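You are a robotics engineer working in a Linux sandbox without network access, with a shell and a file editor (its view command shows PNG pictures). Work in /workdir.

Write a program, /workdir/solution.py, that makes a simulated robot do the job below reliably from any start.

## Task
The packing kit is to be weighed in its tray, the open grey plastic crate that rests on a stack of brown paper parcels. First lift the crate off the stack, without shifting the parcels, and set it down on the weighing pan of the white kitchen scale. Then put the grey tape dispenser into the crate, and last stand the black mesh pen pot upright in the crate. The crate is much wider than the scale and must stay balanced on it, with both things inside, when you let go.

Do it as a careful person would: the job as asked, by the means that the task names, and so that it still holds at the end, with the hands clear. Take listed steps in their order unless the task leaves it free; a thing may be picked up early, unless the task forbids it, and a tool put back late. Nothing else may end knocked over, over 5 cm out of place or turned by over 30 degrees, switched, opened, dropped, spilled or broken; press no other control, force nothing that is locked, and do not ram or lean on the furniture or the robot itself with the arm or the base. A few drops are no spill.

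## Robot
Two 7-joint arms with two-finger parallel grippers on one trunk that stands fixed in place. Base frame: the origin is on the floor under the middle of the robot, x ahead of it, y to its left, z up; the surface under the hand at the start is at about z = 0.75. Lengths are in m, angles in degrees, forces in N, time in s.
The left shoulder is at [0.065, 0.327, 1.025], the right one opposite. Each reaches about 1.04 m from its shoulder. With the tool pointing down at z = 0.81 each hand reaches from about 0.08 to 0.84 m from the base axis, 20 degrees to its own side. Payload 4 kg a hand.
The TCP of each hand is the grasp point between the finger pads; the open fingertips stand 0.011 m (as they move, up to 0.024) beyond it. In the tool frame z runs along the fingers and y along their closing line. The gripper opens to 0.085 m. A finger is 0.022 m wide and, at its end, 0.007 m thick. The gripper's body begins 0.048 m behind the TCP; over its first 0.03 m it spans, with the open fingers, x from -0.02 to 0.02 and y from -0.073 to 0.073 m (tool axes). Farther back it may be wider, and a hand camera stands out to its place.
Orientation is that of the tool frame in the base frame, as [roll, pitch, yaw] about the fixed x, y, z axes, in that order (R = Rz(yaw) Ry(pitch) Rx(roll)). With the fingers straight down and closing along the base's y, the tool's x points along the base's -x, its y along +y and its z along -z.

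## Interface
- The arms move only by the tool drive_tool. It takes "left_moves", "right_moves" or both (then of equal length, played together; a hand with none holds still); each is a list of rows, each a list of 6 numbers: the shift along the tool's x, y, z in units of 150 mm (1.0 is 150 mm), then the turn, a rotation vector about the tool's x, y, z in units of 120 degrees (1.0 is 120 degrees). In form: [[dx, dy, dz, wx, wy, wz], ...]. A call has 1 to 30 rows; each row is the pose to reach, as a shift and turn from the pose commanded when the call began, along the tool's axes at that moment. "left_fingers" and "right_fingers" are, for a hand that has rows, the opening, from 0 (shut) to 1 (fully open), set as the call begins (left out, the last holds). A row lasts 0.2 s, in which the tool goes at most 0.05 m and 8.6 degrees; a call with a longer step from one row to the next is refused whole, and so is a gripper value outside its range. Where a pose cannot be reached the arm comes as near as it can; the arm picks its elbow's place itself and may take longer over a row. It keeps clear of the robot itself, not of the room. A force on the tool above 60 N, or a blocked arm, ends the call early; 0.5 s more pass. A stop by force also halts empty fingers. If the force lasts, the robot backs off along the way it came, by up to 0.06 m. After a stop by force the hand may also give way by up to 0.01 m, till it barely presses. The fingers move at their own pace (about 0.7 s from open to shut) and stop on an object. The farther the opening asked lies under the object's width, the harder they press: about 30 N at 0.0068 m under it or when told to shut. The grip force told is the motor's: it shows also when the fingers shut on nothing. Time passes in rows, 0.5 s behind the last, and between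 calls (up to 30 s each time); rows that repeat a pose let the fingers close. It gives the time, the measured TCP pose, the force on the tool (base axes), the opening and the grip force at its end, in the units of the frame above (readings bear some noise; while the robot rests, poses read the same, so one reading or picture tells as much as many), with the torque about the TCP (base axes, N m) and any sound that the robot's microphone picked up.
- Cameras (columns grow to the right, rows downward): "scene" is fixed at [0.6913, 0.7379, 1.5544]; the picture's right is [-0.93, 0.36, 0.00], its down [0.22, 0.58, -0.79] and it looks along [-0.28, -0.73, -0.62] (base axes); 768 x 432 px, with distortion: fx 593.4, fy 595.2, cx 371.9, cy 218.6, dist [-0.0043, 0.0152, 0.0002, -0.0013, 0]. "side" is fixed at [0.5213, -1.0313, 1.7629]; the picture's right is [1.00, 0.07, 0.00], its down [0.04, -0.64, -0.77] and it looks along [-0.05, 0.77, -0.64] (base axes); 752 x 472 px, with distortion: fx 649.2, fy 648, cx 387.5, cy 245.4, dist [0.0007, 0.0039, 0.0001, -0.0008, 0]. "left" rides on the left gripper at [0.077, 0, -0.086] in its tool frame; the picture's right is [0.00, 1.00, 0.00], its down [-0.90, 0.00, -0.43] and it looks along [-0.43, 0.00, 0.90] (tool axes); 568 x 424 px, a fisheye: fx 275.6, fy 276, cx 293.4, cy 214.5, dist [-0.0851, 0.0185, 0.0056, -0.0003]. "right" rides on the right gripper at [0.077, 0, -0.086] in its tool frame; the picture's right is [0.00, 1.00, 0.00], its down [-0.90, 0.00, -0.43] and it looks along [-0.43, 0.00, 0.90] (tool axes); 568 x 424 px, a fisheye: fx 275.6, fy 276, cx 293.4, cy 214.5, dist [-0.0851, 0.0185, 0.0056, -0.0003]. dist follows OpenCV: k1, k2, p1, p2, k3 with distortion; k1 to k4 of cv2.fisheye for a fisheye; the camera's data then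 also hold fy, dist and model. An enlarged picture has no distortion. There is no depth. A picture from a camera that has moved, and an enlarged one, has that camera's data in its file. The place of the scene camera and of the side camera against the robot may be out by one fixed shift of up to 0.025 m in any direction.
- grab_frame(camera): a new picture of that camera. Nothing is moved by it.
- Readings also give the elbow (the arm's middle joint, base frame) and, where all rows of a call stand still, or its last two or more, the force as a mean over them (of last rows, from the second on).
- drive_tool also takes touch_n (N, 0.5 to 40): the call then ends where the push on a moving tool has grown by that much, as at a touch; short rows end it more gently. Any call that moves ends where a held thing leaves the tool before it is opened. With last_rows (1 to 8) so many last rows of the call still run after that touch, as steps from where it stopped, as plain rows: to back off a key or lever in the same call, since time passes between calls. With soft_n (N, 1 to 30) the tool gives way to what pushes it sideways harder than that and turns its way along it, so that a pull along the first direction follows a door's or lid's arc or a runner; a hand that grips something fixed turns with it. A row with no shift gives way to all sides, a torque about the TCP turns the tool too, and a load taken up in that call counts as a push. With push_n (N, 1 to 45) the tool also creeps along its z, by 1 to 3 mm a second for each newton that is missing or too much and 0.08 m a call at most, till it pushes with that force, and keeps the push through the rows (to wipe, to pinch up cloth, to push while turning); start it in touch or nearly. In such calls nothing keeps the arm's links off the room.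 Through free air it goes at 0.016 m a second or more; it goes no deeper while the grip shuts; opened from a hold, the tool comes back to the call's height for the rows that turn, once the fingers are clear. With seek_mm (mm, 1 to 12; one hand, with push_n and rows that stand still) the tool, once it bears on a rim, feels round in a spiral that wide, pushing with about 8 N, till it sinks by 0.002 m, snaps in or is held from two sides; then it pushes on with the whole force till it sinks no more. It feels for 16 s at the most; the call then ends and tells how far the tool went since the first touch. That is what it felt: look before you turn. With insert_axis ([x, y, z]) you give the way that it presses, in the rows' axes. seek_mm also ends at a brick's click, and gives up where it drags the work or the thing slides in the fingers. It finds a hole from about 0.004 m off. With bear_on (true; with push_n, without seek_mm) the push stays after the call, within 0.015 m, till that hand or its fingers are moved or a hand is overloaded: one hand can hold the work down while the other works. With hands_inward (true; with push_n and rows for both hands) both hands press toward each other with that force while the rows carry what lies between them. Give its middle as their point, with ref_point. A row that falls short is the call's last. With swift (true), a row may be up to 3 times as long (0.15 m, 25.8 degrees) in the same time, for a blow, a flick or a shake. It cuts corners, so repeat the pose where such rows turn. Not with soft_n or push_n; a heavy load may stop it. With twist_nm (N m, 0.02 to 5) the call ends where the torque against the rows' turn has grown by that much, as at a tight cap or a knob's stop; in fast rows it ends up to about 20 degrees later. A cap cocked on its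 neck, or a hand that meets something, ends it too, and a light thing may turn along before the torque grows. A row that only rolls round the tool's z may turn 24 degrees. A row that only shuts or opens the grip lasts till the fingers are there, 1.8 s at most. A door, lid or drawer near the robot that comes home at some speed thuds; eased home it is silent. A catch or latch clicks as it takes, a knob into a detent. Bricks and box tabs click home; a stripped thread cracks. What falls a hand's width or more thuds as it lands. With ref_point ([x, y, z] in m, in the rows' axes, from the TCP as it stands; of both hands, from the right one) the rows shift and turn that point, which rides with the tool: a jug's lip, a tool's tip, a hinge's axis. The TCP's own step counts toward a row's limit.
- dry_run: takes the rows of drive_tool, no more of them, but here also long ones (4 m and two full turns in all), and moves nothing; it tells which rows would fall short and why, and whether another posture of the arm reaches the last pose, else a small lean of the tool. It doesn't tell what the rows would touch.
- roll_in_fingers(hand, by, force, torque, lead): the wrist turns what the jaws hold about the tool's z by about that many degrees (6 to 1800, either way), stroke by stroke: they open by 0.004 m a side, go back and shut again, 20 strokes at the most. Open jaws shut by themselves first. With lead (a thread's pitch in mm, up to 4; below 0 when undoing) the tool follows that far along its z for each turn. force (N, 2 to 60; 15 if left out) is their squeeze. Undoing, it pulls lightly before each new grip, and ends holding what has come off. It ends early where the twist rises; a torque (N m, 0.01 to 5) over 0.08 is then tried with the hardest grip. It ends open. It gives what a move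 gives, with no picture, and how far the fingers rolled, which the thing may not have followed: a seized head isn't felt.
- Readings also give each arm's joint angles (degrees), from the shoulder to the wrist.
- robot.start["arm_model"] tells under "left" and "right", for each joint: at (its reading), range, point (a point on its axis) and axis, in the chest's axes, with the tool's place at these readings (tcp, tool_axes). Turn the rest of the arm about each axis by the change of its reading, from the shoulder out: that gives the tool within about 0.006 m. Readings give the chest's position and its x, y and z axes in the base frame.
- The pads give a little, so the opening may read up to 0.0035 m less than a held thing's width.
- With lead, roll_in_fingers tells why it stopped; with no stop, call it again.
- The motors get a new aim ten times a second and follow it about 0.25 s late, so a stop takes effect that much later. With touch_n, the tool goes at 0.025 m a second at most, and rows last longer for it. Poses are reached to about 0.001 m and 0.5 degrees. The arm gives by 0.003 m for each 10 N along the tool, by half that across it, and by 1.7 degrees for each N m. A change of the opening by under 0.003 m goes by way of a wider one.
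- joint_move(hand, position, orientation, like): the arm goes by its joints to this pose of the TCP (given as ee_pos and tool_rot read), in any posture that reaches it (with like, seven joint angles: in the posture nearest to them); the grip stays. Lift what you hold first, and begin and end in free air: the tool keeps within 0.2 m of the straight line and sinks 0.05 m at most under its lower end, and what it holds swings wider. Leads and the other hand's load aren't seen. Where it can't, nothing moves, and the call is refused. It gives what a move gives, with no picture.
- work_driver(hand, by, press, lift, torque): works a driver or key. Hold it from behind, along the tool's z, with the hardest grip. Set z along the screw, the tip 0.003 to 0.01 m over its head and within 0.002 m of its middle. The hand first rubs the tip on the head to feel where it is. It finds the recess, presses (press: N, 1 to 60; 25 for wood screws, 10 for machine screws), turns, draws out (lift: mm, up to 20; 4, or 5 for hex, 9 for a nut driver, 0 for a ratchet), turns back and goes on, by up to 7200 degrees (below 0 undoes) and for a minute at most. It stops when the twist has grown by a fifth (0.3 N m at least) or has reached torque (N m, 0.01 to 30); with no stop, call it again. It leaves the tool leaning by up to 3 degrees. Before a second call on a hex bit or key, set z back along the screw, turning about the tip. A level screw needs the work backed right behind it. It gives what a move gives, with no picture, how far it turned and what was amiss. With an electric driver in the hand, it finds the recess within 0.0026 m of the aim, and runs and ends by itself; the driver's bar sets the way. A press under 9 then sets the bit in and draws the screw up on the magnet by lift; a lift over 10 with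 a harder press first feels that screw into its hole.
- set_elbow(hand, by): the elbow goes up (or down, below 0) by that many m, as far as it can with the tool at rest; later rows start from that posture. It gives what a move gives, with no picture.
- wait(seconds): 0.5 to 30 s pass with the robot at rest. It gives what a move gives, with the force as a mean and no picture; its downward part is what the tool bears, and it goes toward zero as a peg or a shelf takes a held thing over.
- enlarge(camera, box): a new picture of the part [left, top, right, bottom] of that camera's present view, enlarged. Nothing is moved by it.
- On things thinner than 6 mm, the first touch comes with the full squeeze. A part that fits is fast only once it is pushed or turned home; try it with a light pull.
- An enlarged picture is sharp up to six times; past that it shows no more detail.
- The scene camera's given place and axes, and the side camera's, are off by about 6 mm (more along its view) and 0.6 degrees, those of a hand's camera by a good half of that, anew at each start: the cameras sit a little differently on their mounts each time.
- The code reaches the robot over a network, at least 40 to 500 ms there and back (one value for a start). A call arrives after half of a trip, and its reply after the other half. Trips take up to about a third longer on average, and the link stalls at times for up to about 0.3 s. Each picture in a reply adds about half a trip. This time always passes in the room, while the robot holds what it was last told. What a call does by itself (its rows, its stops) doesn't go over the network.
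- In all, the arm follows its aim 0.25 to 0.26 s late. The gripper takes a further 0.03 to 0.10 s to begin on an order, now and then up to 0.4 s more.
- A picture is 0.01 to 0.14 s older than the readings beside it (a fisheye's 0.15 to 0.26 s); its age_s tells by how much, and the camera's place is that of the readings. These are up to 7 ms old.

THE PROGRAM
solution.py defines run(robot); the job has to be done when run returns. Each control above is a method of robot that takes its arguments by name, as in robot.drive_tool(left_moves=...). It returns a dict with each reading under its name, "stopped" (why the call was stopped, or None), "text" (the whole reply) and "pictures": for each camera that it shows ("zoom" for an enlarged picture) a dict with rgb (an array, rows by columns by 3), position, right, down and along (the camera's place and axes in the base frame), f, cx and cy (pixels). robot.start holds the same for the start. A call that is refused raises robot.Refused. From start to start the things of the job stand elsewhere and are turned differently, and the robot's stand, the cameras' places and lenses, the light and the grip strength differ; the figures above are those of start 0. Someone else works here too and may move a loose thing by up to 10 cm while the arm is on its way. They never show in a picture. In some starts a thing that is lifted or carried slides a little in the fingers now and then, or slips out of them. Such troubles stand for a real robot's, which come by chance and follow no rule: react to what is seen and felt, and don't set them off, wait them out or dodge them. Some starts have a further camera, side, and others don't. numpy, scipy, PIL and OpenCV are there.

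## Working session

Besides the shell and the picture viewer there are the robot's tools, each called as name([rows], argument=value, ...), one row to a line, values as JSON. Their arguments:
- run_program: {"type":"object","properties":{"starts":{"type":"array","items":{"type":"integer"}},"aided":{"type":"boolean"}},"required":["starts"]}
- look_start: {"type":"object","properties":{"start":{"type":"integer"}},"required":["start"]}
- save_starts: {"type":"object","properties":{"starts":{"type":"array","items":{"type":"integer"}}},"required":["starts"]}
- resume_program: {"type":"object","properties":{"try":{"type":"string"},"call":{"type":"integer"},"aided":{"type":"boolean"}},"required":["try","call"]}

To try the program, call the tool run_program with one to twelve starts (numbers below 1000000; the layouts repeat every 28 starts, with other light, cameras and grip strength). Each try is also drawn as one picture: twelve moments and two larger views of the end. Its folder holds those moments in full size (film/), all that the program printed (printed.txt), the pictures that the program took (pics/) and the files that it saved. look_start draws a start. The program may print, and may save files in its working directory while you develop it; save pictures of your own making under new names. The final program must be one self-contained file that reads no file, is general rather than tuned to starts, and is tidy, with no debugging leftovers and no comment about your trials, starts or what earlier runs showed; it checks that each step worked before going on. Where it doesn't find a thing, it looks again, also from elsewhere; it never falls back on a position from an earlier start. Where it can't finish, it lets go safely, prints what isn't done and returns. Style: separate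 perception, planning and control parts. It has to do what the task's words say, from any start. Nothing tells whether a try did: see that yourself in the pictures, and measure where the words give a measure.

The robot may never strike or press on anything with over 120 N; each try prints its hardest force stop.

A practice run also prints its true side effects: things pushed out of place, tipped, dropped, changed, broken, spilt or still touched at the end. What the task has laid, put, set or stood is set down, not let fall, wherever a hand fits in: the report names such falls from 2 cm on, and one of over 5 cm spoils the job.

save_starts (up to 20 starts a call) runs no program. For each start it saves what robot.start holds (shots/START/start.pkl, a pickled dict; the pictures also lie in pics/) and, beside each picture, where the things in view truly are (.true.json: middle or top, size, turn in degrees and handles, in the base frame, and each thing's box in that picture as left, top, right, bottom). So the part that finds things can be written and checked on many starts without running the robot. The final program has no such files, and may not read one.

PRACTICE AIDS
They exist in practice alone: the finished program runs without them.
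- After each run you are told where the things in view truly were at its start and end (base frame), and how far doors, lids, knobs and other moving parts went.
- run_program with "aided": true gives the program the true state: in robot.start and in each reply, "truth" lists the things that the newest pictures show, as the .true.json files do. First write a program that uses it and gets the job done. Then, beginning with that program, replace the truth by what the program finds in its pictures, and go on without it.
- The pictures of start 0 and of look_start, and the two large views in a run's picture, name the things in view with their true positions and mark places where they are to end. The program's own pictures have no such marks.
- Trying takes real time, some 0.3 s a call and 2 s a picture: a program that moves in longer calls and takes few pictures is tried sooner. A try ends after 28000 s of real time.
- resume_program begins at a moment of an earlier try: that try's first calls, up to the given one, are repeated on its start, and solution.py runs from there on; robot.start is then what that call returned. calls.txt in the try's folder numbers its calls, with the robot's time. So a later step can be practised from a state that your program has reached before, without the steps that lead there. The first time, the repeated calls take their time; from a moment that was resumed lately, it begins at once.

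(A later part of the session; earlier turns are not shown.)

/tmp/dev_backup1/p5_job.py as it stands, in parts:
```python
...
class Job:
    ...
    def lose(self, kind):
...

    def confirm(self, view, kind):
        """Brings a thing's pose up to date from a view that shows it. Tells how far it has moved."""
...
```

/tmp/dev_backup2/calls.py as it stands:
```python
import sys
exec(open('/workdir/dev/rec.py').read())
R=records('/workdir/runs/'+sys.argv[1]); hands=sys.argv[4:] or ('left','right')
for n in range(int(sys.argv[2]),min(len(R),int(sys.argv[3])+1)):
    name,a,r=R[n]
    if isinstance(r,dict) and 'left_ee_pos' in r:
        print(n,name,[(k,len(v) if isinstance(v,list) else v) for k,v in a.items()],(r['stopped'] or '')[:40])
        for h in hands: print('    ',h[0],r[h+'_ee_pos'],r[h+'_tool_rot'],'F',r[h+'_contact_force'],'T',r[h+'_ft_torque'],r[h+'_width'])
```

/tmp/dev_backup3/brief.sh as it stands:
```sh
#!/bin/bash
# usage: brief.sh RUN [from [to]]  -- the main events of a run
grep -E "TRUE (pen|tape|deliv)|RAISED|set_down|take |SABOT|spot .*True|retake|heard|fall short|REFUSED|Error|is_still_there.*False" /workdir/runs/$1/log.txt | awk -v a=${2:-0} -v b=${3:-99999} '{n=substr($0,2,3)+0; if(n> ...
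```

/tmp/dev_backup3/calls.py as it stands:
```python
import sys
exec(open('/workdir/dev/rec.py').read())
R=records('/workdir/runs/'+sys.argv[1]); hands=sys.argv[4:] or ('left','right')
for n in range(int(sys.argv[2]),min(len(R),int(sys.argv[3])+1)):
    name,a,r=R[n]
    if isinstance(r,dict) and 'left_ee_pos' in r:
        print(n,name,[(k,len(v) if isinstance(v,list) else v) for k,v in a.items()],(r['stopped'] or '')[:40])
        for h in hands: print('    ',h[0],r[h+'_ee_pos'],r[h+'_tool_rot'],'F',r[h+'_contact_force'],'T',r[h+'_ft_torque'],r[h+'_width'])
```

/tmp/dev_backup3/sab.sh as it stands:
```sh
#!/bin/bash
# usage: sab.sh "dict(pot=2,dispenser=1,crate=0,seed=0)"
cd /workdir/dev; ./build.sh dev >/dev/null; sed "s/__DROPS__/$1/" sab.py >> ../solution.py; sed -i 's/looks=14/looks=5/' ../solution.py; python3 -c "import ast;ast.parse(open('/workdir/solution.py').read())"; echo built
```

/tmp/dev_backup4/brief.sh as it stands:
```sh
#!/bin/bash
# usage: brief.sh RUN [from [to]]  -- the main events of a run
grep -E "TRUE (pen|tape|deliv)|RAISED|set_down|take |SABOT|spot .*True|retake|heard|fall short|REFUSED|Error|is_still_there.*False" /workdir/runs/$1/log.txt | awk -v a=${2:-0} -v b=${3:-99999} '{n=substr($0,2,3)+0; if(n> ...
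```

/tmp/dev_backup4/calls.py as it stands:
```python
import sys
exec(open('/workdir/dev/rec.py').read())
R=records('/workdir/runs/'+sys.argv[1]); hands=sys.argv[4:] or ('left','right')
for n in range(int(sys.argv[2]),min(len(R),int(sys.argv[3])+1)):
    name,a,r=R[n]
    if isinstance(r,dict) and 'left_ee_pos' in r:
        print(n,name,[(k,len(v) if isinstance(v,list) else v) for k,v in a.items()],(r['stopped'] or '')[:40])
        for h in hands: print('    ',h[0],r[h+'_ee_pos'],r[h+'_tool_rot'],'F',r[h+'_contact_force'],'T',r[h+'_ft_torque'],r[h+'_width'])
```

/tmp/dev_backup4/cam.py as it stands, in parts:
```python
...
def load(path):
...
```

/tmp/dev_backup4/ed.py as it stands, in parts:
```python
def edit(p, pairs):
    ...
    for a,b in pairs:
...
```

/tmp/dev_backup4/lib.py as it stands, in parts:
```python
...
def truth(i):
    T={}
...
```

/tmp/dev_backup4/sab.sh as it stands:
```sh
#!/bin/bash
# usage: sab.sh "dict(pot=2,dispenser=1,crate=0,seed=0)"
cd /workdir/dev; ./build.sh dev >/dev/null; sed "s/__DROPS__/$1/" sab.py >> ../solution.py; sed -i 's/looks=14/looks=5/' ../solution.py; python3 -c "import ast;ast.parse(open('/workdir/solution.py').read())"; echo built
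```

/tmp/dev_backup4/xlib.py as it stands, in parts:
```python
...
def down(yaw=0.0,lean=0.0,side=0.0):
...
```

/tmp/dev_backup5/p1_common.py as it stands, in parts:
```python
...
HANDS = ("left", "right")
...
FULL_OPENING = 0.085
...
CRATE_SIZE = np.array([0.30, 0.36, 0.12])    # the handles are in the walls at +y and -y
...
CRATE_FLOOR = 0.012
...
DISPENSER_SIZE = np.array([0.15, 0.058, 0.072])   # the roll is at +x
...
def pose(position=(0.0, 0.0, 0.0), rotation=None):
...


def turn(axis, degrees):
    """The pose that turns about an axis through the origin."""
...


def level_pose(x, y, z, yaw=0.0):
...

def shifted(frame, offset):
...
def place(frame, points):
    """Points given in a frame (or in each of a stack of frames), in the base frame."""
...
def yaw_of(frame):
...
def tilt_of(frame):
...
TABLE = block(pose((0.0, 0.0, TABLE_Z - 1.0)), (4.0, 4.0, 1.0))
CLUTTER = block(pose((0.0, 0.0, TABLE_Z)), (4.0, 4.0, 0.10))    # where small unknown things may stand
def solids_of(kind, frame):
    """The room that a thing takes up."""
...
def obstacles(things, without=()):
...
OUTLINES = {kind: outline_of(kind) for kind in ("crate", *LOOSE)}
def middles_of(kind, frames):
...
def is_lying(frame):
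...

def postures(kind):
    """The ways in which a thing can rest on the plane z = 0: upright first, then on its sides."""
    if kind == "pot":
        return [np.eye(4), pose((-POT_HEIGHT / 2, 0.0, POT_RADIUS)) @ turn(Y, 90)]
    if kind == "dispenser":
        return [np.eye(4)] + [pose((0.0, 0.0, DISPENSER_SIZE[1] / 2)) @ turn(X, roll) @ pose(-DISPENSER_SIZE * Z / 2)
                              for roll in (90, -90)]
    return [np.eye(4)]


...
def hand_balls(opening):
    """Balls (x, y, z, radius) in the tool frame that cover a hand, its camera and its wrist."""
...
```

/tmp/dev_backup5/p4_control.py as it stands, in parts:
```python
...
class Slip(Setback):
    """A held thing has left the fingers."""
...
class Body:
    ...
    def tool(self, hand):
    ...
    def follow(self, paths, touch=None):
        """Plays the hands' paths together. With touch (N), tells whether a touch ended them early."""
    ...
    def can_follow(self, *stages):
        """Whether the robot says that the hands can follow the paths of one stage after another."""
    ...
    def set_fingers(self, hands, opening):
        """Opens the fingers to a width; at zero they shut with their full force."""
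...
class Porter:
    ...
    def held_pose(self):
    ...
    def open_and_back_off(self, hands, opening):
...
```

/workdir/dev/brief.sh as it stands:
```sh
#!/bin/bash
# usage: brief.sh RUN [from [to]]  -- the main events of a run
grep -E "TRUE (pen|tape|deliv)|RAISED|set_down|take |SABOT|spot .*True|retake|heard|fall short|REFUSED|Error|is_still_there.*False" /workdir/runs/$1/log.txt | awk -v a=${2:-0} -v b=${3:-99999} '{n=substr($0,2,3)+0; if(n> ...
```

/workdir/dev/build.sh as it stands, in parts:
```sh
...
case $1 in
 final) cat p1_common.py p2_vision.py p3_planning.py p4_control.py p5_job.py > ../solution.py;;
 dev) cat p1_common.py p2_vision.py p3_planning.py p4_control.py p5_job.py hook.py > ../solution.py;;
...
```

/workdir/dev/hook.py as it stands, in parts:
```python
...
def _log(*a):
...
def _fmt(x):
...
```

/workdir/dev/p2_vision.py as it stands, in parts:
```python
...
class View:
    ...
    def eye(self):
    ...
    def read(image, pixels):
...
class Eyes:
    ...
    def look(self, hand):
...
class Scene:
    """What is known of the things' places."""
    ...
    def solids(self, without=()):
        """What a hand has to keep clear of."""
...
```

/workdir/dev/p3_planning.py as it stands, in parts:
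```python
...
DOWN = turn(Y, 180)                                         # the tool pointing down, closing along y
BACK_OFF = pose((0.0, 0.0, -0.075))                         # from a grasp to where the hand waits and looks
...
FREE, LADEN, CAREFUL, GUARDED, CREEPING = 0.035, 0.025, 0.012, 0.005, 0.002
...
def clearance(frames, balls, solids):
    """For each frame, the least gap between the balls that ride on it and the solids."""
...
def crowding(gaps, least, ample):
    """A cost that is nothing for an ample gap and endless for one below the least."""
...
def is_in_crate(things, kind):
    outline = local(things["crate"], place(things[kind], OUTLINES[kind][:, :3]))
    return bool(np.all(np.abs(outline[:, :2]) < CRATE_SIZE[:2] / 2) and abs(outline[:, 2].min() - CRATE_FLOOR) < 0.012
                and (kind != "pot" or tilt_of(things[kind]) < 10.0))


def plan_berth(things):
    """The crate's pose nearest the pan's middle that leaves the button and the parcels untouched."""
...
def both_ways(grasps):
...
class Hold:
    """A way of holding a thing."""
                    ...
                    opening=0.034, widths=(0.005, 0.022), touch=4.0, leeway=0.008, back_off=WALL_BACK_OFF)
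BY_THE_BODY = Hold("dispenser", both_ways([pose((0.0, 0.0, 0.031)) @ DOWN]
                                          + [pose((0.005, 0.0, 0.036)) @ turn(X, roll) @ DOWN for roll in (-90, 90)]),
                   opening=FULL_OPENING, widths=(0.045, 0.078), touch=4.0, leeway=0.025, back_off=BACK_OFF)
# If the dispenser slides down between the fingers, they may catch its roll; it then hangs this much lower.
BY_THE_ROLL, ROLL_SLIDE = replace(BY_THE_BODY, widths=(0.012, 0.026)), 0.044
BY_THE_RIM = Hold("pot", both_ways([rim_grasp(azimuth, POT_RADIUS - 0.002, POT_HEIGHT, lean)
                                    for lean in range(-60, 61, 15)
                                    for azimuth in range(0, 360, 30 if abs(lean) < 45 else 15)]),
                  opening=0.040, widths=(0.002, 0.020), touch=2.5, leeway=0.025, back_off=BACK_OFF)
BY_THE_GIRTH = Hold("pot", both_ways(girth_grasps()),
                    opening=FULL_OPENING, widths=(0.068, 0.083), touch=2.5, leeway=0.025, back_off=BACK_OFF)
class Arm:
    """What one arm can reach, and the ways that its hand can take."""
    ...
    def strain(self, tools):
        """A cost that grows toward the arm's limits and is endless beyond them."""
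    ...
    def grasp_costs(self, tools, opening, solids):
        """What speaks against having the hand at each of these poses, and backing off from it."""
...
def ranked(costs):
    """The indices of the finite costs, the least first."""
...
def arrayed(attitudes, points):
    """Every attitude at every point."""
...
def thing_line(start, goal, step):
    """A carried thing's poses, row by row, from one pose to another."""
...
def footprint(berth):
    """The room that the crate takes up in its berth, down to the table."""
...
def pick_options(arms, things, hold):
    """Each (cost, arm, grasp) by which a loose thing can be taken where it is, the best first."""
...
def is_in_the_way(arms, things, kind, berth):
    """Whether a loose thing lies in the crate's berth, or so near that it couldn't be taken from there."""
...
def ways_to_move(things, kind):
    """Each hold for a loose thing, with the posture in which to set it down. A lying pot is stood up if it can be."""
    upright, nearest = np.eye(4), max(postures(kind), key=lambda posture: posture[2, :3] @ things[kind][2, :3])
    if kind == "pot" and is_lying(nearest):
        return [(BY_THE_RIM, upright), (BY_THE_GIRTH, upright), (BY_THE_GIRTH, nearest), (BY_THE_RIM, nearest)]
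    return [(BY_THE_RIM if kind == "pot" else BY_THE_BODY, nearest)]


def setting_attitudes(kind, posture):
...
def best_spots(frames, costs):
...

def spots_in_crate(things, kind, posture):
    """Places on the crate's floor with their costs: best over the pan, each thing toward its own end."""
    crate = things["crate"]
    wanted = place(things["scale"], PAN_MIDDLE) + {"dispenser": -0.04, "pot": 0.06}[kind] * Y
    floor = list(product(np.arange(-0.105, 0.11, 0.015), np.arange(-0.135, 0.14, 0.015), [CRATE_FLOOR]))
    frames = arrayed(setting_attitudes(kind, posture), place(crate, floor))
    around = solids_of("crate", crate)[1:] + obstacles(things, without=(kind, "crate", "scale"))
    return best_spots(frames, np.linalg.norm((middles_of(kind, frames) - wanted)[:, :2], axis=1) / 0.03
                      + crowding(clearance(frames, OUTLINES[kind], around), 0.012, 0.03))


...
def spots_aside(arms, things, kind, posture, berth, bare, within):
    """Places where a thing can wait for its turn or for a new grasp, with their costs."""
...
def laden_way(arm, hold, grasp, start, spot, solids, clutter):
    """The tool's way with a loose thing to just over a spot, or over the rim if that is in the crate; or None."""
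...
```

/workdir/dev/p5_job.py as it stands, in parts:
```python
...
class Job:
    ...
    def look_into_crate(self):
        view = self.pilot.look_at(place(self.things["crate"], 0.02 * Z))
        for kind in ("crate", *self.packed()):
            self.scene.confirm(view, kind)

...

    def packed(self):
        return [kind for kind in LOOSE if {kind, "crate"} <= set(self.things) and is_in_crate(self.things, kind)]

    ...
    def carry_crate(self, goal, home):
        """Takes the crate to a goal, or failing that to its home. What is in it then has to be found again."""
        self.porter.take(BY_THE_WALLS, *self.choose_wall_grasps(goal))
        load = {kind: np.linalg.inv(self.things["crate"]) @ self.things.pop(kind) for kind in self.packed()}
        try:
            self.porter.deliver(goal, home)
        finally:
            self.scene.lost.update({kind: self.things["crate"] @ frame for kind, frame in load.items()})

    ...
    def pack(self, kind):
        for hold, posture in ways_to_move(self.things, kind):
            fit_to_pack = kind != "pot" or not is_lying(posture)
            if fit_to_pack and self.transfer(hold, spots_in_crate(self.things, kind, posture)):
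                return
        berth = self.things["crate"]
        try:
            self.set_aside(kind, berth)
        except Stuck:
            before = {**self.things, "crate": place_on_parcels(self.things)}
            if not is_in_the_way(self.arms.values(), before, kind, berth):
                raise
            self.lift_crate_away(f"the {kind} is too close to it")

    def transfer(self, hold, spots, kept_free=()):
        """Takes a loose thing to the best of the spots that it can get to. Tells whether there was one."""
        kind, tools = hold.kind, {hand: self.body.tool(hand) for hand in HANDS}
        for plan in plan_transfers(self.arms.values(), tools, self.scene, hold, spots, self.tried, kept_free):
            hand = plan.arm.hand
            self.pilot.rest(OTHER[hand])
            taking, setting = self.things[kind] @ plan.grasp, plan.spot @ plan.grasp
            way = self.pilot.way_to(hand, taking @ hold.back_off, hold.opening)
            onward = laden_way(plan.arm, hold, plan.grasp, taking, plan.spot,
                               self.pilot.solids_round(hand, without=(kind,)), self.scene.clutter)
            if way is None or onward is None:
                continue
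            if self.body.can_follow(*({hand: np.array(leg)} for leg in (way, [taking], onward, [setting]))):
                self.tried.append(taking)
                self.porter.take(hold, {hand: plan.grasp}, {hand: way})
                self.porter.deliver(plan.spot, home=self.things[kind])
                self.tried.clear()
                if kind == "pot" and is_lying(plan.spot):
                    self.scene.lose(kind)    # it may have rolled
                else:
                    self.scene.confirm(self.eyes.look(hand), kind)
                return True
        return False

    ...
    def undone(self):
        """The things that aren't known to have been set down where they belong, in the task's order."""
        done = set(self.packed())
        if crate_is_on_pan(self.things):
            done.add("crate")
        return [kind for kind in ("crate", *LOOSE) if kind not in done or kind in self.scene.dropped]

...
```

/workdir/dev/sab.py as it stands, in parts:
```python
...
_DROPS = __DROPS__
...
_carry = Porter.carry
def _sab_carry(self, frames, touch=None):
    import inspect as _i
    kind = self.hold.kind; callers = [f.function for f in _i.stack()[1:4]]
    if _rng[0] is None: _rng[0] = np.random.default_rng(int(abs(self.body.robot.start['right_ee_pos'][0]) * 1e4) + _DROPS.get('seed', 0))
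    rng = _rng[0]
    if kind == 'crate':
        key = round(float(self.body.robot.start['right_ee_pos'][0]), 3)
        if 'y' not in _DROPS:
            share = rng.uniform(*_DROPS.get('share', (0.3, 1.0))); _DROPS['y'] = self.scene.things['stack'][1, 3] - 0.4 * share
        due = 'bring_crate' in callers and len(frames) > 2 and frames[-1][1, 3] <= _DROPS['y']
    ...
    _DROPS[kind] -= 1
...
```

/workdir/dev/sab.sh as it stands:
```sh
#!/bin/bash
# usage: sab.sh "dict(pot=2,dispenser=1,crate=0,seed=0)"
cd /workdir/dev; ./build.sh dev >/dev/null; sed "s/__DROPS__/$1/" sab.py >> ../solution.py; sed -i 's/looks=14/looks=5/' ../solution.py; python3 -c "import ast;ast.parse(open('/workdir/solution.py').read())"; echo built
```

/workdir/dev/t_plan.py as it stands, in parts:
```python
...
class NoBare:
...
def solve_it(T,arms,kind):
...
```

```bash
cd /workdir/dev; for r in 009_start14 012_start9 014_start10 014_start6 015_start6 017_start20 019_start25 023_start25 026_start21; do echo "== $r"; grep -E "left the tool|TRUE (tape|pen)|set_down|SABOT|lost their" ../runs/$r/log.txt | grep -vE "RAISED" | grep -B1 -A1 "left the tool" | sed -E 's/ +/ /g' | cut -c1-110; done
```

```text
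== 009_start14
[ 22 73.6] set_down (0.5621,-0.0986,0.7680 y8.0 t0.0)
[ 43 119.6] ! stopped in row 10 (right hand): the held thing left the tool; the commanded pose is now th []
[ 48 126.7] TRUE tape dispenser [0.43, -0.587, 0.786] 106.0 0
[ 56 146.2] ! stopped in row 22 (right hand): the held thing left the tool; the commanded pose is now th ['hea
[ 61 153.4] TRUE tape dispenser [0.443, -0.506, 0.786] 103.0 0
== 012_start9
[ 73 164.0] set_down (0.5220,-0.1380,0.7800 y-90.0 t0.0)
[ 74 167.1] ! stopped in row 13 (right hand): the held thing left the tool; the commanded pose is now th []
[ 80 175.7] TRUE tape dispenser [0.413, -0.519, 0.786] -99.0 0
--
[107 242.2] set_down (0.5445,0.0025,0.7800 y-60.0 t0.0)
[108 245.2] ! stopped in row 12 (left hand): the held thing left the tool; the commanded pose is now the []
[114 254.0] TRUE pen pot [0.689, 0.136, 0.79] 54.0 90
== 014_start10
[ 54 135.3] set_down (0.4669,-0.1366,0.7800 y-75.0 t0.0)
[ 55 137.7] ! stopped in row 8 (right hand): the held thing left the tool; the commanded pose is now the []
== 014_start6
[ 47 121.7] set_down (0.4732,-0.1371,0.7800 y-45.0 t0.0)
[ 48 123.9] ! stopped in row 8 (right hand): the held thing left the tool; the commanded pose is now the []
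[ 54 133.1] TRUE tape dispenser [0.4, -0.417, 0.786] -41.0 0
== 015_start6
[ 15 60.5] set_down (0.5134,-0.0981,0.7680 y10.0 t0.0)
[ 18 66.0] ! stopped in row 7 (right hand): the held thing left the tool; the commanded pose is now the []
[ 35 128.5] set_down (0.5134,-0.0981,0.7680 y10.0 t0.0)
[ 65 187.4] set_down (0.4759,-0.1354,0.7800 y-45.0 t0.0)
[ 66 189.8] ! stopped in row 8 (right hand): the held thing left the tool; the commanded pose is now the []
[ 72 198.9] TRUE tape dispenser [0.398, -0.417, 0.786] -42.0 0
== 017_start20
[ 91 254.4] set_down (0.4867,-0.1341,0.7800 y180.0 t0.0)
[ 92 257.0] ! stopped in row 10 (right hand): the held thing left the tool; the commanded pose is now th []
[ 98 265.9] TRUE tape dispenser [0.338, -0.394, 0.786] 180.0 0
[106 288.9] set_down (0.4719,-0.1367,0.7800 y135.0 t0.0)
[107 291.8] ! stopped in row 12 (right hand): the held thing left the tool; the commanded pose is now th []
[113 304.6] TRUE tape dispenser [0.34, -0.394, 0.786] -171.0 0
== 019_start25
[ 37 116.2] set_down (0.4000,-0.3900,0.7500 y0.0 t0.0)
[ 38 119.8] ! stopped in row 14 (right hand): the held thing left the tool; the commanded pose is now th []
[ 44 130.7] TRUE tape dispenser [0.368, -0.36, 0.786] 78.0 0
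== 023_start25
[109 283.6] set_down (0.5412,-0.0106,0.7800 y90.0 t0.0)
[111 289.5] ! stopped in row 11 (left hand): the held thing left the tool; the commanded pose is now the ['hea
[117 299.7] TRUE pen pot [0.668, 0.187, 0.79] 30.0 90
== 026_start21
```

```bash
cd /workdir/dev; cat > /tmp/e3.py <<'EOF'
exec(open('ed.py').read())
edit('p1_common.py', [
('''def postures(kind):''', '''def is_upright(frame):
    return tilt_of(frame) < 10.0


def rolled(degrees):
    """The dispenser rolled about its length, touching the plane z = 0."""
    height = np.abs([np.sin(np.radians(degrees)), np.cos(np.radians(degrees))]) @ DISPENSER_SIZE[1:] / 2
    return pose(height * Z) @ turn(X, degrees) @ pose(-DISPENSER_SIZE * Z / 2)


def postures(kind):'''),
('''        return [np.eye(4)] + [pose((0.0, 0.0, DISPENSER_SIZE[1] / 2)) @ turn(X, roll) @ pose(-DISPENSER_SIZE * Z / 2)
                              for roll in (90, -90)]
''', '''        return [rolled(degrees) for degrees in (0, 90, -90)]
'''),
])
edit('p3_planning.py', [
('''    return bool(np.all(np.abs(outline[:, :2]) < CRATE_SIZE[:2] / 2) and abs(outline[:, 2].min() - CRATE_FLOOR) < 0.012
                and (kind != "pot" or tilt_of(things[kind]) < 10.0))
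''', '''    return np.all(np.abs(outline[:, :2]) < CRATE_SIZE[:2] / 2) and abs(outline[:, 2].min() - CRATE_FLOOR) < 0.012
'''),
('''BY_THE_BODY = Hold("dispenser", both_ways([pose((0.0, 0.0, 0.031)) @ DOWN]
                                          + [pose((0.005, 0.0, 0.036)) @ turn(X, roll) @ DOWN for roll in (-90, 90)]),
                   opening=FULL_OPENING, widths=(0.045, 0.078), touch=4.0, leeway=0.025, back_off=BACK_OFF)
''', '''BY_THE_BODY = Hold("dispenser", both_ways([pose(0.031 * Z) @ DOWN]),
                   opening=FULL_OPENING, widths=(0.045, 0.078), touch=4.0, leeway=0.025, back_off=BACK_OFF)
FROM_ITS_SIDE = replace(BY_THE_BODY, grasps=both_ways([pose((0.012, -0.009 * side, 0.036)) @ turn(X, 90 * side) @ DOWN
                                                       for side in (-1, 1)]))
'''),
('''    """Each hold for a loose thing, with the posture in which to set it down. A lying pot is stood up if it can be."""
    upright, nearest = np.eye(4), max(postures(kind), key=lambda posture: posture[2, :3] @ things[kind][2, :3])
    if kind == "pot" and is_lying(nearest):
        return [(BY_THE_RIM, upright), (BY_THE_GIRTH, upright), (BY_THE_GIRTH, nearest), (BY_THE_RIM, nearest)]
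    return [(BY_THE_RIM if kind == "pot" else BY_THE_BODY, nearest)]
''', '''    """Each hold for a loose thing, with the posture in which to set it down. What lies is stood up if it can be."""
    upright, nearest = np.eye(4), max(postures(kind), key=lambda posture: posture[2, :3] @ things[kind][2, :3])
    if is_upright(nearest):
        return [(BY_THE_RIM if kind == "pot" else BY_THE_BODY, upright)]
    if kind == "pot":
        return [(BY_THE_RIM, upright), (BY_THE_GIRTH, upright), (BY_THE_GIRTH, nearest), (BY_THE_RIM, nearest)]
    # With a finger under its base, the dispenser is set on that base's edge, from which it settles upright.
    return [(FROM_ITS_SIDE, rolled(33.0 * nearest[2, 1])), (FROM_ITS_SIDE, nearest)]
'''),
('''    """Places on the crate's floor with their costs: best over the pan, each thing toward its own end."""
''', '''    """Places on the crate's floor with their costs: best over the pan, each thing toward its own end.

    A thing that has fallen in there isn't put back where it landed.
    """
'''),
('''    return best_spots(frames, np.linalg.norm((middles_of(kind, frames) - wanted)[:, :2], axis=1) / 0.03
                      + crowding(clearance(frames, OUTLINES[kind], around), 0.012, 0.03))
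''', '''    off, moved = (np.linalg.norm((middles_of(kind, frames) - point)[:, :2], axis=1)
                  for point in (wanted, middles_of(kind, things[kind])))
    return best_spots(frames, off / 0.03 + 5.0 * (moved < 0.055)
                      + crowding(clearance(frames, OUTLINES[kind], around), 0.012, 0.03))
'''),
])
edit('p5_job.py', [
('''    def packed(self):
''', '''    def contents(self):
'''),
('''        for kind in ("crate", *self.packed()):''', '''        for kind in ("crate", *self.contents()):'''),
('''for kind in self.packed()}''', '''for kind in self.contents()}'''),
('''        done = set(self.packed())
''', '''        done = {kind for kind in self.contents() if is_upright(self.things[kind])}
'''),
('''            fit_to_pack = kind != "pot" or not is_lying(posture)
            if fit_to_pack and self.transfer(hold, spots_in_crate(self.things, kind, posture)):
''', '''            if is_upright(posture) and self.transfer(hold, spots_in_crate(self.things, kind)):
'''),
('''            if not is_in_the_way(self.arms.values(), before, kind, berth):
''', '''            if kind in self.contents() or not is_in_the_way(self.arms.values(), before, kind, berth):
'''),
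('''                if kind == "pot" and is_lying(plan.spot):
                    self.scene.lose(kind)    # it may have rolled
                else:
                    self.scene.confirm(self.eyes.look(hand), kind)
''', '''                if is_upright(plan.spot):
                    self.scene.confirm(self.eyes.look(hand), kind)
                else:
                    self.scene.lose(kind)    # it may roll
'''),
])
edit('p3_planning.py', [
('def spots_in_crate(things, kind, posture):', 'def spots_in_crate(things, kind):'),
('''    frames = arrayed(setting_attitudes(kind, posture), place(crate, floor))''', '''    frames = arrayed(setting_attitudes(kind, np.eye(4)), place(crate, floor))'''),
])
EOF
python3 /tmp/e3.py; grep -n "spots_in_crate\|packed\|is_in_crate" t_plan.py t_aside.py; cat t_plan.py
```

```text
t_plan.py:11:                P=plan_transfers(arms,tools,sc,hold,spots_in_crate(T,kind,posture),[])
exec(open('/workdir/dev/t_pick.py').read().split("if __name__")[0])
def scene_of(T): sc=Scene(); sc.things=T; sc.surveyed=True; return sc
class NoBare:
    def points(s,r): return np.array([[9.,9.,.75]])
    def room_at(s,p): return np.zeros(p.shape[:-1])
def solve_it(T,arms,kind):
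    sc=scene_of(T); tools={a.hand:a.rest for a in arms}; out=''
    for step in range(3):
        for hold,posture in ways_to_move(T,kind):
            if kind!='pot' or not is_lying(posture):
                P=plan_transfers(arms,tools,sc,hold,spots_in_crate(T,kind,posture),[])
                if P: T[kind]=P[0].spot; return out+'C'
        for hold,posture in ways_to_move(T,kind):
            P=plan_transfers(arms,tools,sc,hold,spots_aside(arms,T,kind,posture,T['crate'],NoBare(),0.2),[],[footprint(T['crate'])])
            if P: T[kind]=P[0].spot; out+='p'; break
        else: return out+'-'
    return out+'?'
if sys.argv[1]=='usual':
  for i in range(28):
    T=truth(i); s=pickle.load(open(f'/workdir/shots/{i}/start.pkl','rb')); arms=[Arm(h,s) for h in HANDS]; b=plan_berth(T); t0=time.time()
    skip=[k for k in LOOSE if is_in_the_way(arms,T,k,b)]; T['crate']=b
    for k in skip: del T[k]
    print(i,[solve_it(T,arms,k) for k in LOOSE if k in T],f'{time.time()-t0:.0f}s',end='; ',flush=True)
else:
  C=Counter(); t0=time.time()
  for i,T,arms,gap in lying_cases(int(sys.argv[2]),sys.argv[1]=='inside'):
    f=T['pot']; r=solve_it(T,arms,'pot'); C[r]+=1
    if r[-1]!='C': print(i,r,local(T['crate'],middles_of('pot',f)).round(3)[:2],round(np.degrees(np.arctan2(f[1,2],f[0,2]))),'gap',round(gap,3),[len(pick_options(arms,{**T,'pot':f},h)) for h in (BY_THE_RIM,BY_THE_GIRTH)],flush=True)
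  print(C,time.time()-t0)
```

```bash
cd /workdir/dev; sed -i "s/if kind!='pot' or not is_lying(posture):/if is_upright(posture):/; s/spots_in_crate(T,kind,posture)/spots_in_crate(T,kind)/; s/if P: T\[kind\]=P\[0\].spot; out+='p'; break/if P:\n                T[kind]=P[0].spot; out+='p'\n                if kind=='dispenser' and 20<tilt_of(T[kind])<45: out+='t'; T[kind]=level_pose(*T[kind][:2,3],0.86,yaw_of(T[kind]))\n                break/" t_plan.py
python3 - <<'EOF'
s=open('/workdir/dev/t_plan.py').read()
s=s.replace("else:\n  C=Counter()","""elif sys.argv[1].startswith('disp'):
  C=Counter(); rng=np.random.default_rng(0)
  for n in range(int(sys.argv[2])):
    i=n%28; T=truth(i); s=pickle.load(open(f'/workdir/shots/{i}/start.pkl','rb')); arms=[Arm(h,s) for h in HANDS]; T['crate']=plan_berth(T); home=T.pop('dispenser')
    if clearance(T['pot'],OUTLINES['pot'],[footprint(T['crate'])])<0.02: del T['pot']
    while True:
        post=postures('dispenser')[rng.integers(1,3)]
        if sys.argv[1]=='dispin': p=place(T['crate'],(rng.uniform(-.1,.05),rng.uniform(-.15,0),CRATE_FLOOR)); around=solids_of('crate',T['crate'])[1:]
        else: p=home[:3,3]+(*rng.uniform(-.08,.08,2),0); around=[footprint(T['crate'])]
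        f=level_pose(*p,rng.uniform(0,360))@post; gap=clearance(f,OUTLINES['dispenser'],around)
        if gap>0 and (sys.argv[1]!='dispin' or is_in_crate({**T,'dispenser':f},'dispenser')): break
    T['dispenser']=f; r=solve_it(T,arms,'dispenser'); C[r]+=1
    if r[-1]!='C': print(i,r,f[:2,3].round(2),round(yaw_of(f)),'gap',round(gap,3),flush=True)
  print(C)
else:
  C=Counter()""")
open('/workdir/dev/t_plan.py','w').write(s)
EOF
(timeout 500 python3 t_plan.py disp 24 > /tmp/a.txt 2>&1 &); timeout 500 python3 t_plan.py dispin 24; sleep 20; cat /tmp/a.txt
```

```text
0 ppp? [ 0.51 -0.13] -142 gap 0.035
1 ppp? [ 0.51 -0.13] -66 gap 0.069
2 ppp? [ 0.48 -0.23] 10 gap 0.01
3 ppp? [ 0.6  -0.13] -138 gap 0.047
4 ppp? [ 0.52 -0.07] -7 gap 0.015
5 - [ 0.59 -0.12] 140 gap 0.043
6 ppp? [ 0.5  -0.09] -24 gap 0.031
7 ppp? [ 0.55 -0.24] 116 gap 0.024
8 - [ 0.66 -0.19] 19 gap 0.008
9 ppp? [ 0.55 -0.17] 72 gap 0.018
10 ppp? [ 0.59 -0.21] 38 gap 0.008
11 ppp? [ 0.6  -0.26] -16 gap 0.018
12 ppp? [ 0.53 -0.16] -137 gap 0.013
13 ppp? [ 0.7  -0.22] -87 gap 0.01
14 ppp? [ 0.51 -0.18] -77 gap 0.023
15 ppp? [ 0.59 -0.11] -24 gap 0.048
16 ppp? [ 0.56 -0.22] 84 gap 0.01
17 ppp? [ 0.62 -0.1 ] 96 gap 0.078
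18 ppp? [ 0.47 -0.03] 15 gap 0.029
19 - [ 0.64 -0.19] 10 gap 0.055
20 ppp? [ 0.47 -0.23] -12 gap 0.009
21 - [ 0.58 -0.18] -69 gap 0.022
22 ppp? [ 0.55 -0.23] -65 gap 0.0
23 ppp? [ 0.58 -0.08] 133 gap 0.063
Counter({'ppp?': 20, '-': 4})
0 ppp? [ 0.29 -0.46] 6 gap 0.045
1 ppp? [ 0.41 -0.4 ] -142 gap 0.051
2 ppp? [ 0.4 -0.4] -66 gap 0.002
3 - [ 0.43 -0.38] 12 gap 0.052
4 ppp? [ 0.33 -0.28] -165 gap 0.037
5 - [ 0.4  -0.58] 10 gap 0.248
6 ppp? [ 0.45 -0.42] -138 gap 0.026
7 ppp? [ 0.49 -0.45] 140 gap 0.011
8 - [ 0.33 -0.39] -171 gap 0.155
9 ppp? [ 0.42 -0.42] -24 gap 0.121
10 - [ 0.27 -0.37] 116 gap 0.064
11 ppp? [ 0.33 -0.65] -40 gap 0.229
12 ppp? [ 0.38 -0.58] 30 gap 0.181
13 ppp? [ 0.55 -0.61] -44 gap 0.2
14 ppp? [ 0.39 -0.64] 54 gap 0.24
15 ppp? [ 0.43 -0.62] 19 gap 0.225
16 ppp? [ 0.46 -0.43] 33 gap 0.047
17 ppp? [ 0.45 -0.43] 72 gap 0.052
18 ppp? [ 0.47 -0.41] 38 gap 0.068
19 - [ 0.58 -0.57] -16 gap 0.183
20 ppp? [ 0.32 -0.36] -137 gap 0.026
21 - [ 0.62 -0.54] -87 gap 0.176
22 ppp? [ 0.59 -0.5 ] -10 gap 0.077
23 ppp? [ 0.36 -0.53] 84 gap 0.155
Counter({'ppp?': 18, '-': 6})
```

```bash
cd /workdir/dev; cat > /tmp/d1.py <<'EOF'
exec(open('/workdir/dev/lib.py').read())
i=9; T=truth(i); s=pickle.load(open(f'/workdir/shots/{i}/start.pkl','rb')); arms=[Arm(h,s) for h in HANDS]; T['crate']=plan_berth(T)
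T['dispenser']=level_pose(0.42,-0.42,0.75,-24)@postures('dispenser')[1]
(hold,post),_=ways_to_move(T,'dispenser')
print(tilt_of(post), [(round(c,1),a.hand) for c,a,g in pick_options(arms,T,hold)])
c,a,g=pick_options(arms,T,hold)[0]
F=np.array([level_pose(0.42,-0.42,0.75,y)@post for y in range(0,360,30)])
print(a.strain(F@g).round(1)); b=hand_balls(0.085); print(clearance(F@g,b,[TABLE]).round(4)[0], (place(F[0]@g,b[:,:3])[:,2]-b[:,3]-0.75).round(3))
print(a.grasp_costs(F@g,0.085,obstacles(T,without=('dispenser',))).round(1))
EOF
python3 /tmp/d1.py
```

```text
32.99999999999999 [(np.float64(0.0), 'right'), (np.float64(0.0), 'right')]
[2.7 4.6 inf inf inf 4.5 inf inf 6.6 5.5 2.9 2.7]
0.0041 [0.077 0.094 0.117 0.102 0.064 0.069 0.096 0.124 0.151 0.178 0.004 0.012
 0.02  0.004 0.012 0.02  0.009 0.016 0.027 0.082 0.09  0.098 0.082 0.09
 0.098 0.1   0.104 0.115]
[inf inf inf inf inf 4.5 inf inf inf inf inf inf]
```

```bash
cd /workdir/dev; cat >> /tmp/d1.py <<'EOF'
class Mat:
    def points(s,r): return np.array([(x,y,.75) for x in np.arange(0.33,0.48,0.015) for y in np.arange(-0.65,0.0,0.015)])
    def room_at(s,p): return np.minimum(np.minimum(p[...,0]-0.27,0.54-p[...,0]),p[...,1]+0.72)
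sc=Scene(); sc.things=T; sc.surveyed=True
fr,co=spots_aside(arms,T,'dispenser',post,T['crate'],Mat(),0.25); print(len(fr),co[[0,-1]])
for c,a,g in pick_options(arms,T,hold):
    k=a.grasp_costs(fr@g,0.085,[*sc.solids(without=('dispenser',)),footprint(T['crate'])]); o=ranked(k+co); print(len(o))
    for j in o[:3]:
        w=laden_way(a,hold,g,T['dispenser']@g,fr[j],sc.solids(without=('dispenser',)),CLUTTER); print(fr[j][:3,3].round(2),round(yaw_of(fr[j])),round(k[j],1),w is not None)
EOF
python3 /tmp/d1.py | tail -9
```

```text
900 [0.1770726 1.1527596]
167
[ 0.43 -0.52  0.77] -45 2.7 True
[ 0.42 -0.52  0.77] -45 2.7 True
[ 0.4  -0.52  0.77] -45 2.7 True
252
[ 0.42 -0.44  0.77] 180 2.7 True
[ 0.41 -0.44  0.77] 165 2.7 True
[ 0.41 -0.44  0.77] 150 2.7 True
```

```bash
cd /workdir/dev; python3 - <<'EOF'
s=open('/workdir/dev/t_plan.py').read()
s=s.replace("def solve_it(","""class Mat:
    def points(s,r): return np.array([(x,y,.75) for x in np.arange(0.33,0.48,0.015) for y in np.arange(-0.65,0.0,0.015)])
    def room_at(s,p): return np.minimum(np.minimum(p[...,0]-0.27,0.54-p[...,0]),p[...,1]+0.72)
def solve_it(""").replace("NoBare(),0.2)","Mat() if kind=='dispenser' else NoBare(),0.35)").replace("level_pose(*T[kind][:2,3],0.86,","level_pose(*T[kind][:2,3],0.86 if T[kind][2,3]>0.85 else 0.75,")
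s=s.replace("'gap',round(gap,3),flush=True)\n  print(C)","'gap',round(gap,3),len(pick_options(arms,{**T,'dispenser':f},FROM_ITS_SIDE)),flush=True)\n  print(C)")
open('/workdir/dev/t_plan.py','w').write(s)
EOF
(timeout 500 python3 t_plan.py disp 24 > /tmp/a.txt 2>&1 &); timeout 500 python3 t_plan.py dispin 24; sleep 20; cat /tmp/a.txt
```

```text
8 - [ 0.66 -0.19] 19 gap 0.008 0
Counter({'ptC': 23, '-': 1})
10 - [ 0.27 -0.37] 116 gap 0.064 0
Counter({'ptC': 23, '-': 1})
```

```bash
cd /workdir/dev; python3 - <<'EOF'
s=open('sab.py').read()
s=s.replace("""    if kind == 'crate':
        key""","""    if _DROPS.get('tip') and self.hold is BY_THE_BODY and ('bring_thing' if _DROPS['tip'] == 'out' else 'lower') in callers:
        here = self.held_pose(); (h, g), = self.grasps.items(); arm = self.pilot.arms[h]
        up = shifted(here, (0.035 if _DROPS.pop('tip') == 'out' else 0.03) * Z)
        goals = [up @ pose(0.03 * Z) @ turn(X, r) @ pose(-0.03 * Z) for r in (62, -62)]
        goal = min(goals, key=lambda f: arm.grasp_costs((f @ g)[None], 0.085, self.scene.solids(without=(kind,)))[0])
        _carry(self, thing_line(here, up, CAREFUL)); _carry(self, thing_line(up, goal, CAREFUL)); _log('SABOTAGE tip', _fmt(goal))
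        self.open_and_back_off([h], 0.085); self.body.set_fingers([h], 0.0)
        raise Slip('SABOTAGE tip')
    if kind == 'crate':
        key""")
open('sab.py','w').write(s)
EOF
./sab.sh "dict(tip='out')"
```

```text
built
```

run_program(starts=[5,13], aided=true)

```text
start 5: the program ran to its end; ended at 289 s after 110 calls; force stops 0; side effects: none; picture: runs/029_start5/film.png
truly, at the start (base frame, m): delivery crate middle [0.51, 0.35, 0.92], turned -90.0 degrees; kitchen scale pan top [0.558, -0.05, 0.768], turned -90.0 degrees; tape dispenser middle [0.424, -0.535, 0.786], turned 100.0 degrees; crate top [0.51, 0.35, 0.872], turned -90.0 degrees; pen pot middle [0.83, 0.182, 0.799], turned -106.0 degrees; kitchen scale tare button middle [0.454, -0.105, 0.769], slid to -0.0 (shut 0.0, open 0.002); wrapped pack of box blanks middle [0.51, 0.35, 0.832], turned -90.0 degrees; kitchen scale middle [0.54, -0.05, 0.759], turned -90.0 degrees; wrapped pack of box blanks middle [0.51, 0.35, 0.777], turned -90.0 degrees
truly, at the end (base frame, m): delivery crate middle [0.61, -0.052, 0.828], turned -81.0 degrees; kitchen scale pan top [0.558, -0.05, 0.768], turned -90.0 degrees; tape dispenser middle [0.571, -0.088, 0.816], turned 135.0 degrees; crate top [0.61, -0.052, 0.78], turned -81.0 degrees; pen pot middle [0.616, 0.013, 0.829], turned -102.0 degrees; wrapped pack of box blanks middle [0.51, 0.35, 0.832], turned -90.0 degrees
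truly, parts that move: kitchen scale tare button slides from 0 (shut) to 2 (open) mm: -0 at the start, -0 to -0 on the way, -0 at the end; desk fan vanes turns from 0 (shut) to 180 (open) degrees: -0 at the start, -0 to -0 on the way, -0 at the end; top green box blank tuck flap turns from 90 (shut) to 0 (open) degrees: -0.1 at the start, -0.1 to -0.1 on the way, -0.1 at the end; green box blank tuck flap turns from 90 (shut) to 0 (open) degrees: 0 at the start, 0 to 0 on the way, 0 at the end; green box blank tuck flap turns from 90 (shut) to 0 (open) degrees: -0 at the start, -0 to -0 on the way, -0 at the end; top green box blank left dust flap turns from 90 (shut) to 0 (open) degrees: 0 at the start, 0 to 0 on the way, 0 at the end; top green box blank lid turns from 90 (shut) to 0 (open) degrees: 0 at the start, 0 to 0 on the way, 0 at the end; top green box blank right dust flap turns from 90 (shut) to 0 (open) degrees: -0 at the start, -0 to -0 on the way, -0 at the end
Setback: the fingers have lost their hold on the dispenser.
Done: the kit stands in its crate on the scale.

start 13: the program ran to its end; ended at 286 s after 112 calls; force stops 0; side effects: none; picture: runs/029_start13/film.png
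truly, at the start (base frame, m): delivery crate middle [0.51, 0.25, 0.92], turned -90.0 degrees; kitchen scale pan top [0.558, -0.15, 0.768], turned -90.0 degrees; tape dispenser middle [0.477, -0.59, 0.786], turned -94.0 degrees; crate top [0.51, 0.25, 0.872], turned -90.0 degrees; pen pot middle [0.794, 0.124, 0.799], turned 162.0 degrees; wrapped pack of box blanks middle [0.51, 0.25, 0.832], turned -90.0 degrees; kitchen scale tare button middle [0.454, -0.205, 0.769], slid to -0.0 (shut 0.0, open 0.002); wrapped pack of box blanks middle [0.51, 0.25, 0.777], turned -90.0 degrees; kitchen scale middle [0.54, -0.15, 0.759], turned -90.0 degrees
truly, at the end (base frame, m): delivery crate middle [0.607, -0.154, 0.828], turned -80.0 degrees; kitchen scale pan top [0.558, -0.15, 0.768], turned -90.0 degrees; tape dispenser middle [0.566, -0.191, 0.816], turned -45.0 degrees; crate top [0.607, -0.154, 0.78], turned -80.0 degrees; pen pot middle [0.576, -0.065, 0.829], turned 136.0 degrees
truly, parts that move: kitchen scale tare button slides from 0 (shut) to 2 (open) mm: -0 at the start, -0 to -0 on the way, -0 at the end; desk fan vanes turns from 0 (shut) to 180 (open) degrees: -0 at the start, -0 to -0 on the way, -0 at the end; green box blank tuck flap turns from 90 (shut) to 0 (open) degrees: 0 at the start, 0 to 0 on the way, 0 at the end; top green box blank tuck flap turns from 90 (shut) to 0 (open) degrees: -0.1 at the start, -0.1 to -0.1 on the way, -0.1 at the end; top green box blank right dust flap turns from 90 (shut) to 0 (open) degrees: -0 at the start, -0 to -0 on the way, -0 at the end; green box blank right dust flap turns from 90 (shut) to 0 (open) degrees: -0 at the start, -0 to -0 on the way, -0 at the end; green box blank right dust flap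 turns from 90 (shut) to 0 (open) degrees: -0 at the start, -0 to -0 on the way, -0 at the end; top green box blank lid turns from 90 (shut) to 0 (open) degrees: 0 at the start, 0 to 0 on the way, 0 at the end
Setback: SABOTAGE tip.
Done: the kit stands in its crate on the scale.
```

```bash
cd /workdir/dev; for r in 029_start5 029_start13; do ./brief.sh $r 38 85| grep -v "TRUE deliv" | head; done; python3 calls.py 029_start5 44 54 right | cut -c1-170
```

```text
[ 39 93.4] take dispenser
[ 45 111.4] set_down (0.569,-0.086,0.780 y105.0 t0.0)
[ 47 118.5] SABOTAGE tip (0.397,-0.536,0.800 y100.1 t62.0)
[ 49 122.3] bring_thing RAISED FellShort('the right hand fell short of its path')
[ 49 122.3] set_down (0.569,-0.086,0.780 y105.0 t0.0)
[ 50 125.7] bring_thing RAISED Slip('the fingers have lost their hold on the dispenser')
[ 54 134.1] TRUE tape dispenser [0.402, -0.54, 0.786] 99.0 0
[ 57 139.8] spot dispenser -> True 4.2s
[ 58 139.8] take dispenser
[ 65 163.8] set_down (0.570,-0.087,0.780 y135.0 t0.0)
[ 39 94.9] take dispenser
[ 45 112.3] set_down (0.569,-0.188,0.780 y-90.0 t0.0)
[ 47 119.3] SABOTAGE tip (0.504,-0.591,0.800 y-93.5 t62.0)
[ 50 126.0] bring_thing RAISED Slip('SABOTAGE tip')
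[ 56 139.8] TRUE tape dispenser [0.506, -0.593, 0.786] -94.0 0
[ 59 145.5] spot dispenser -> True 3.6s
[ 60 145.5] take dispenser
[ 67 168.6] set_down (0.568,-0.189,0.780 y-45.0 t0.0)
[ 81 203.5] TRUE tape dispenser [0.566, -0.191, 0.816] -45.0 0
[ 85 216.9] take pot
45 drive_tool [('right_moves', 5), ('right_fingers', 0.0)] 
     r [0.4239, -0.5311, 0.7812] [-179.9, 0.1, 100.2] F [0.2, -0.1, 0.4] T [-0.28, 0.04, 0.0] 0.0579
46 drive_tool [('right_moves', 5)] 
     r [0.4235, -0.5317, 0.8161] [-179.9, 0.0, 100.1] F [-0.5, 0.0, -5.9] T [0.04, -0.01, -0.01] 0.0579
47 drive_tool [('right_moves', 23)] 
     r [0.4254, -0.5309, 0.8152] [-117.8, 0.0, 100.3] F [-0.2, 0.4, -6.5] T [0.06, -0.05, -0.01] 0.0579
48 drive_tool [('right_moves', 5), ('right_fingers', 1.0)] 
     r [0.4255, -0.5309, 0.8151] [-117.8, 0.1, 100.3] F [0.4, 0.1, -0.1] T [0.02, -0.02, 0.01] 0.0853
49 drive_tool [('right_moves', 9)] 
     r [0.4629, -0.5239, 0.836] [-118.1, 0.0, 100.3] F [-0.3, -0.2, -0.1] T [0.02, 0.02, -0.01] 0.0853
50 drive_tool [('right_moves', 12)] 
     r [0.3616, -0.5027, 0.9189] [-118.2, 0.0, 100.3] F [0.1, 0.7, 0.3] T [-0.01, 0.01, 0.01] 0.0853
51 drive_tool [('right_moves', 9)] 
     r [0.4263, -0.4905, 0.9554] [-118.9, 0.3, 100.9] F [-0.3, -0.6, 0.5] T [0.0, 0.04, -0.04] 0.0853
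53 drive_tool [('right_moves', 25)] 
     r [0.5616, -0.0871, 0.9843] [166.9, -6.6, 90.9] F [-0.7, -0.1, 0.0] T [-0.02, -0.02, 0.01] 0.0853
```

```bash
cd /workdir/dev; sed -i 's/rolled(33.0 \* nearest/rolled(40.0 * nearest/' p3_planning.py; python3 - <<'EOF'
s=open('sab.py').read()
s=s.replace("(0.035 if _DROPS.pop('tip') == 'out' else 0.03)","(0.065 if _DROPS.pop('tip') == 'out' else 0.07)").replace("for r in (62, -62)]","for r in (92, -92)]")
s=s.replace("goal = min(goals, key=lambda f: arm.grasp_costs((f @ g)[None], 0.085, self.scene.solids(without=(kind,)))[0])",
"goal = max(goals, key=lambda f: 2 * self.body.can_follow({h: thing_line(up, f, CAREFUL) @ g}) + 4 * (clearance(f @ g, hand_balls(0.085), self.scene.solids(without=(kind,))) > 0.01) + (f @ g)[0, 2])")
s=s.replace("self.open_and_back_off([h], 0.085); self.body.set_fingers([h], 0.0)","self.body.set_fingers([h], 0.085)\n        with suppress(Setback): self.body.follow({h: thing_line(self.body.tool(h), self.body.tool(h) @ pose(-0.06 * Z), CAREFUL)})\n        self.body.follow({h: thing_line(self.body.tool(h), shifted(up @ g, 0.08 * Z), CAREFUL)}); self.body.set_fingers([h], 0.0)")
open('sab.py','w').write(s)
EOF
./sab.sh "dict(tip='out')"
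```

```text
built
```

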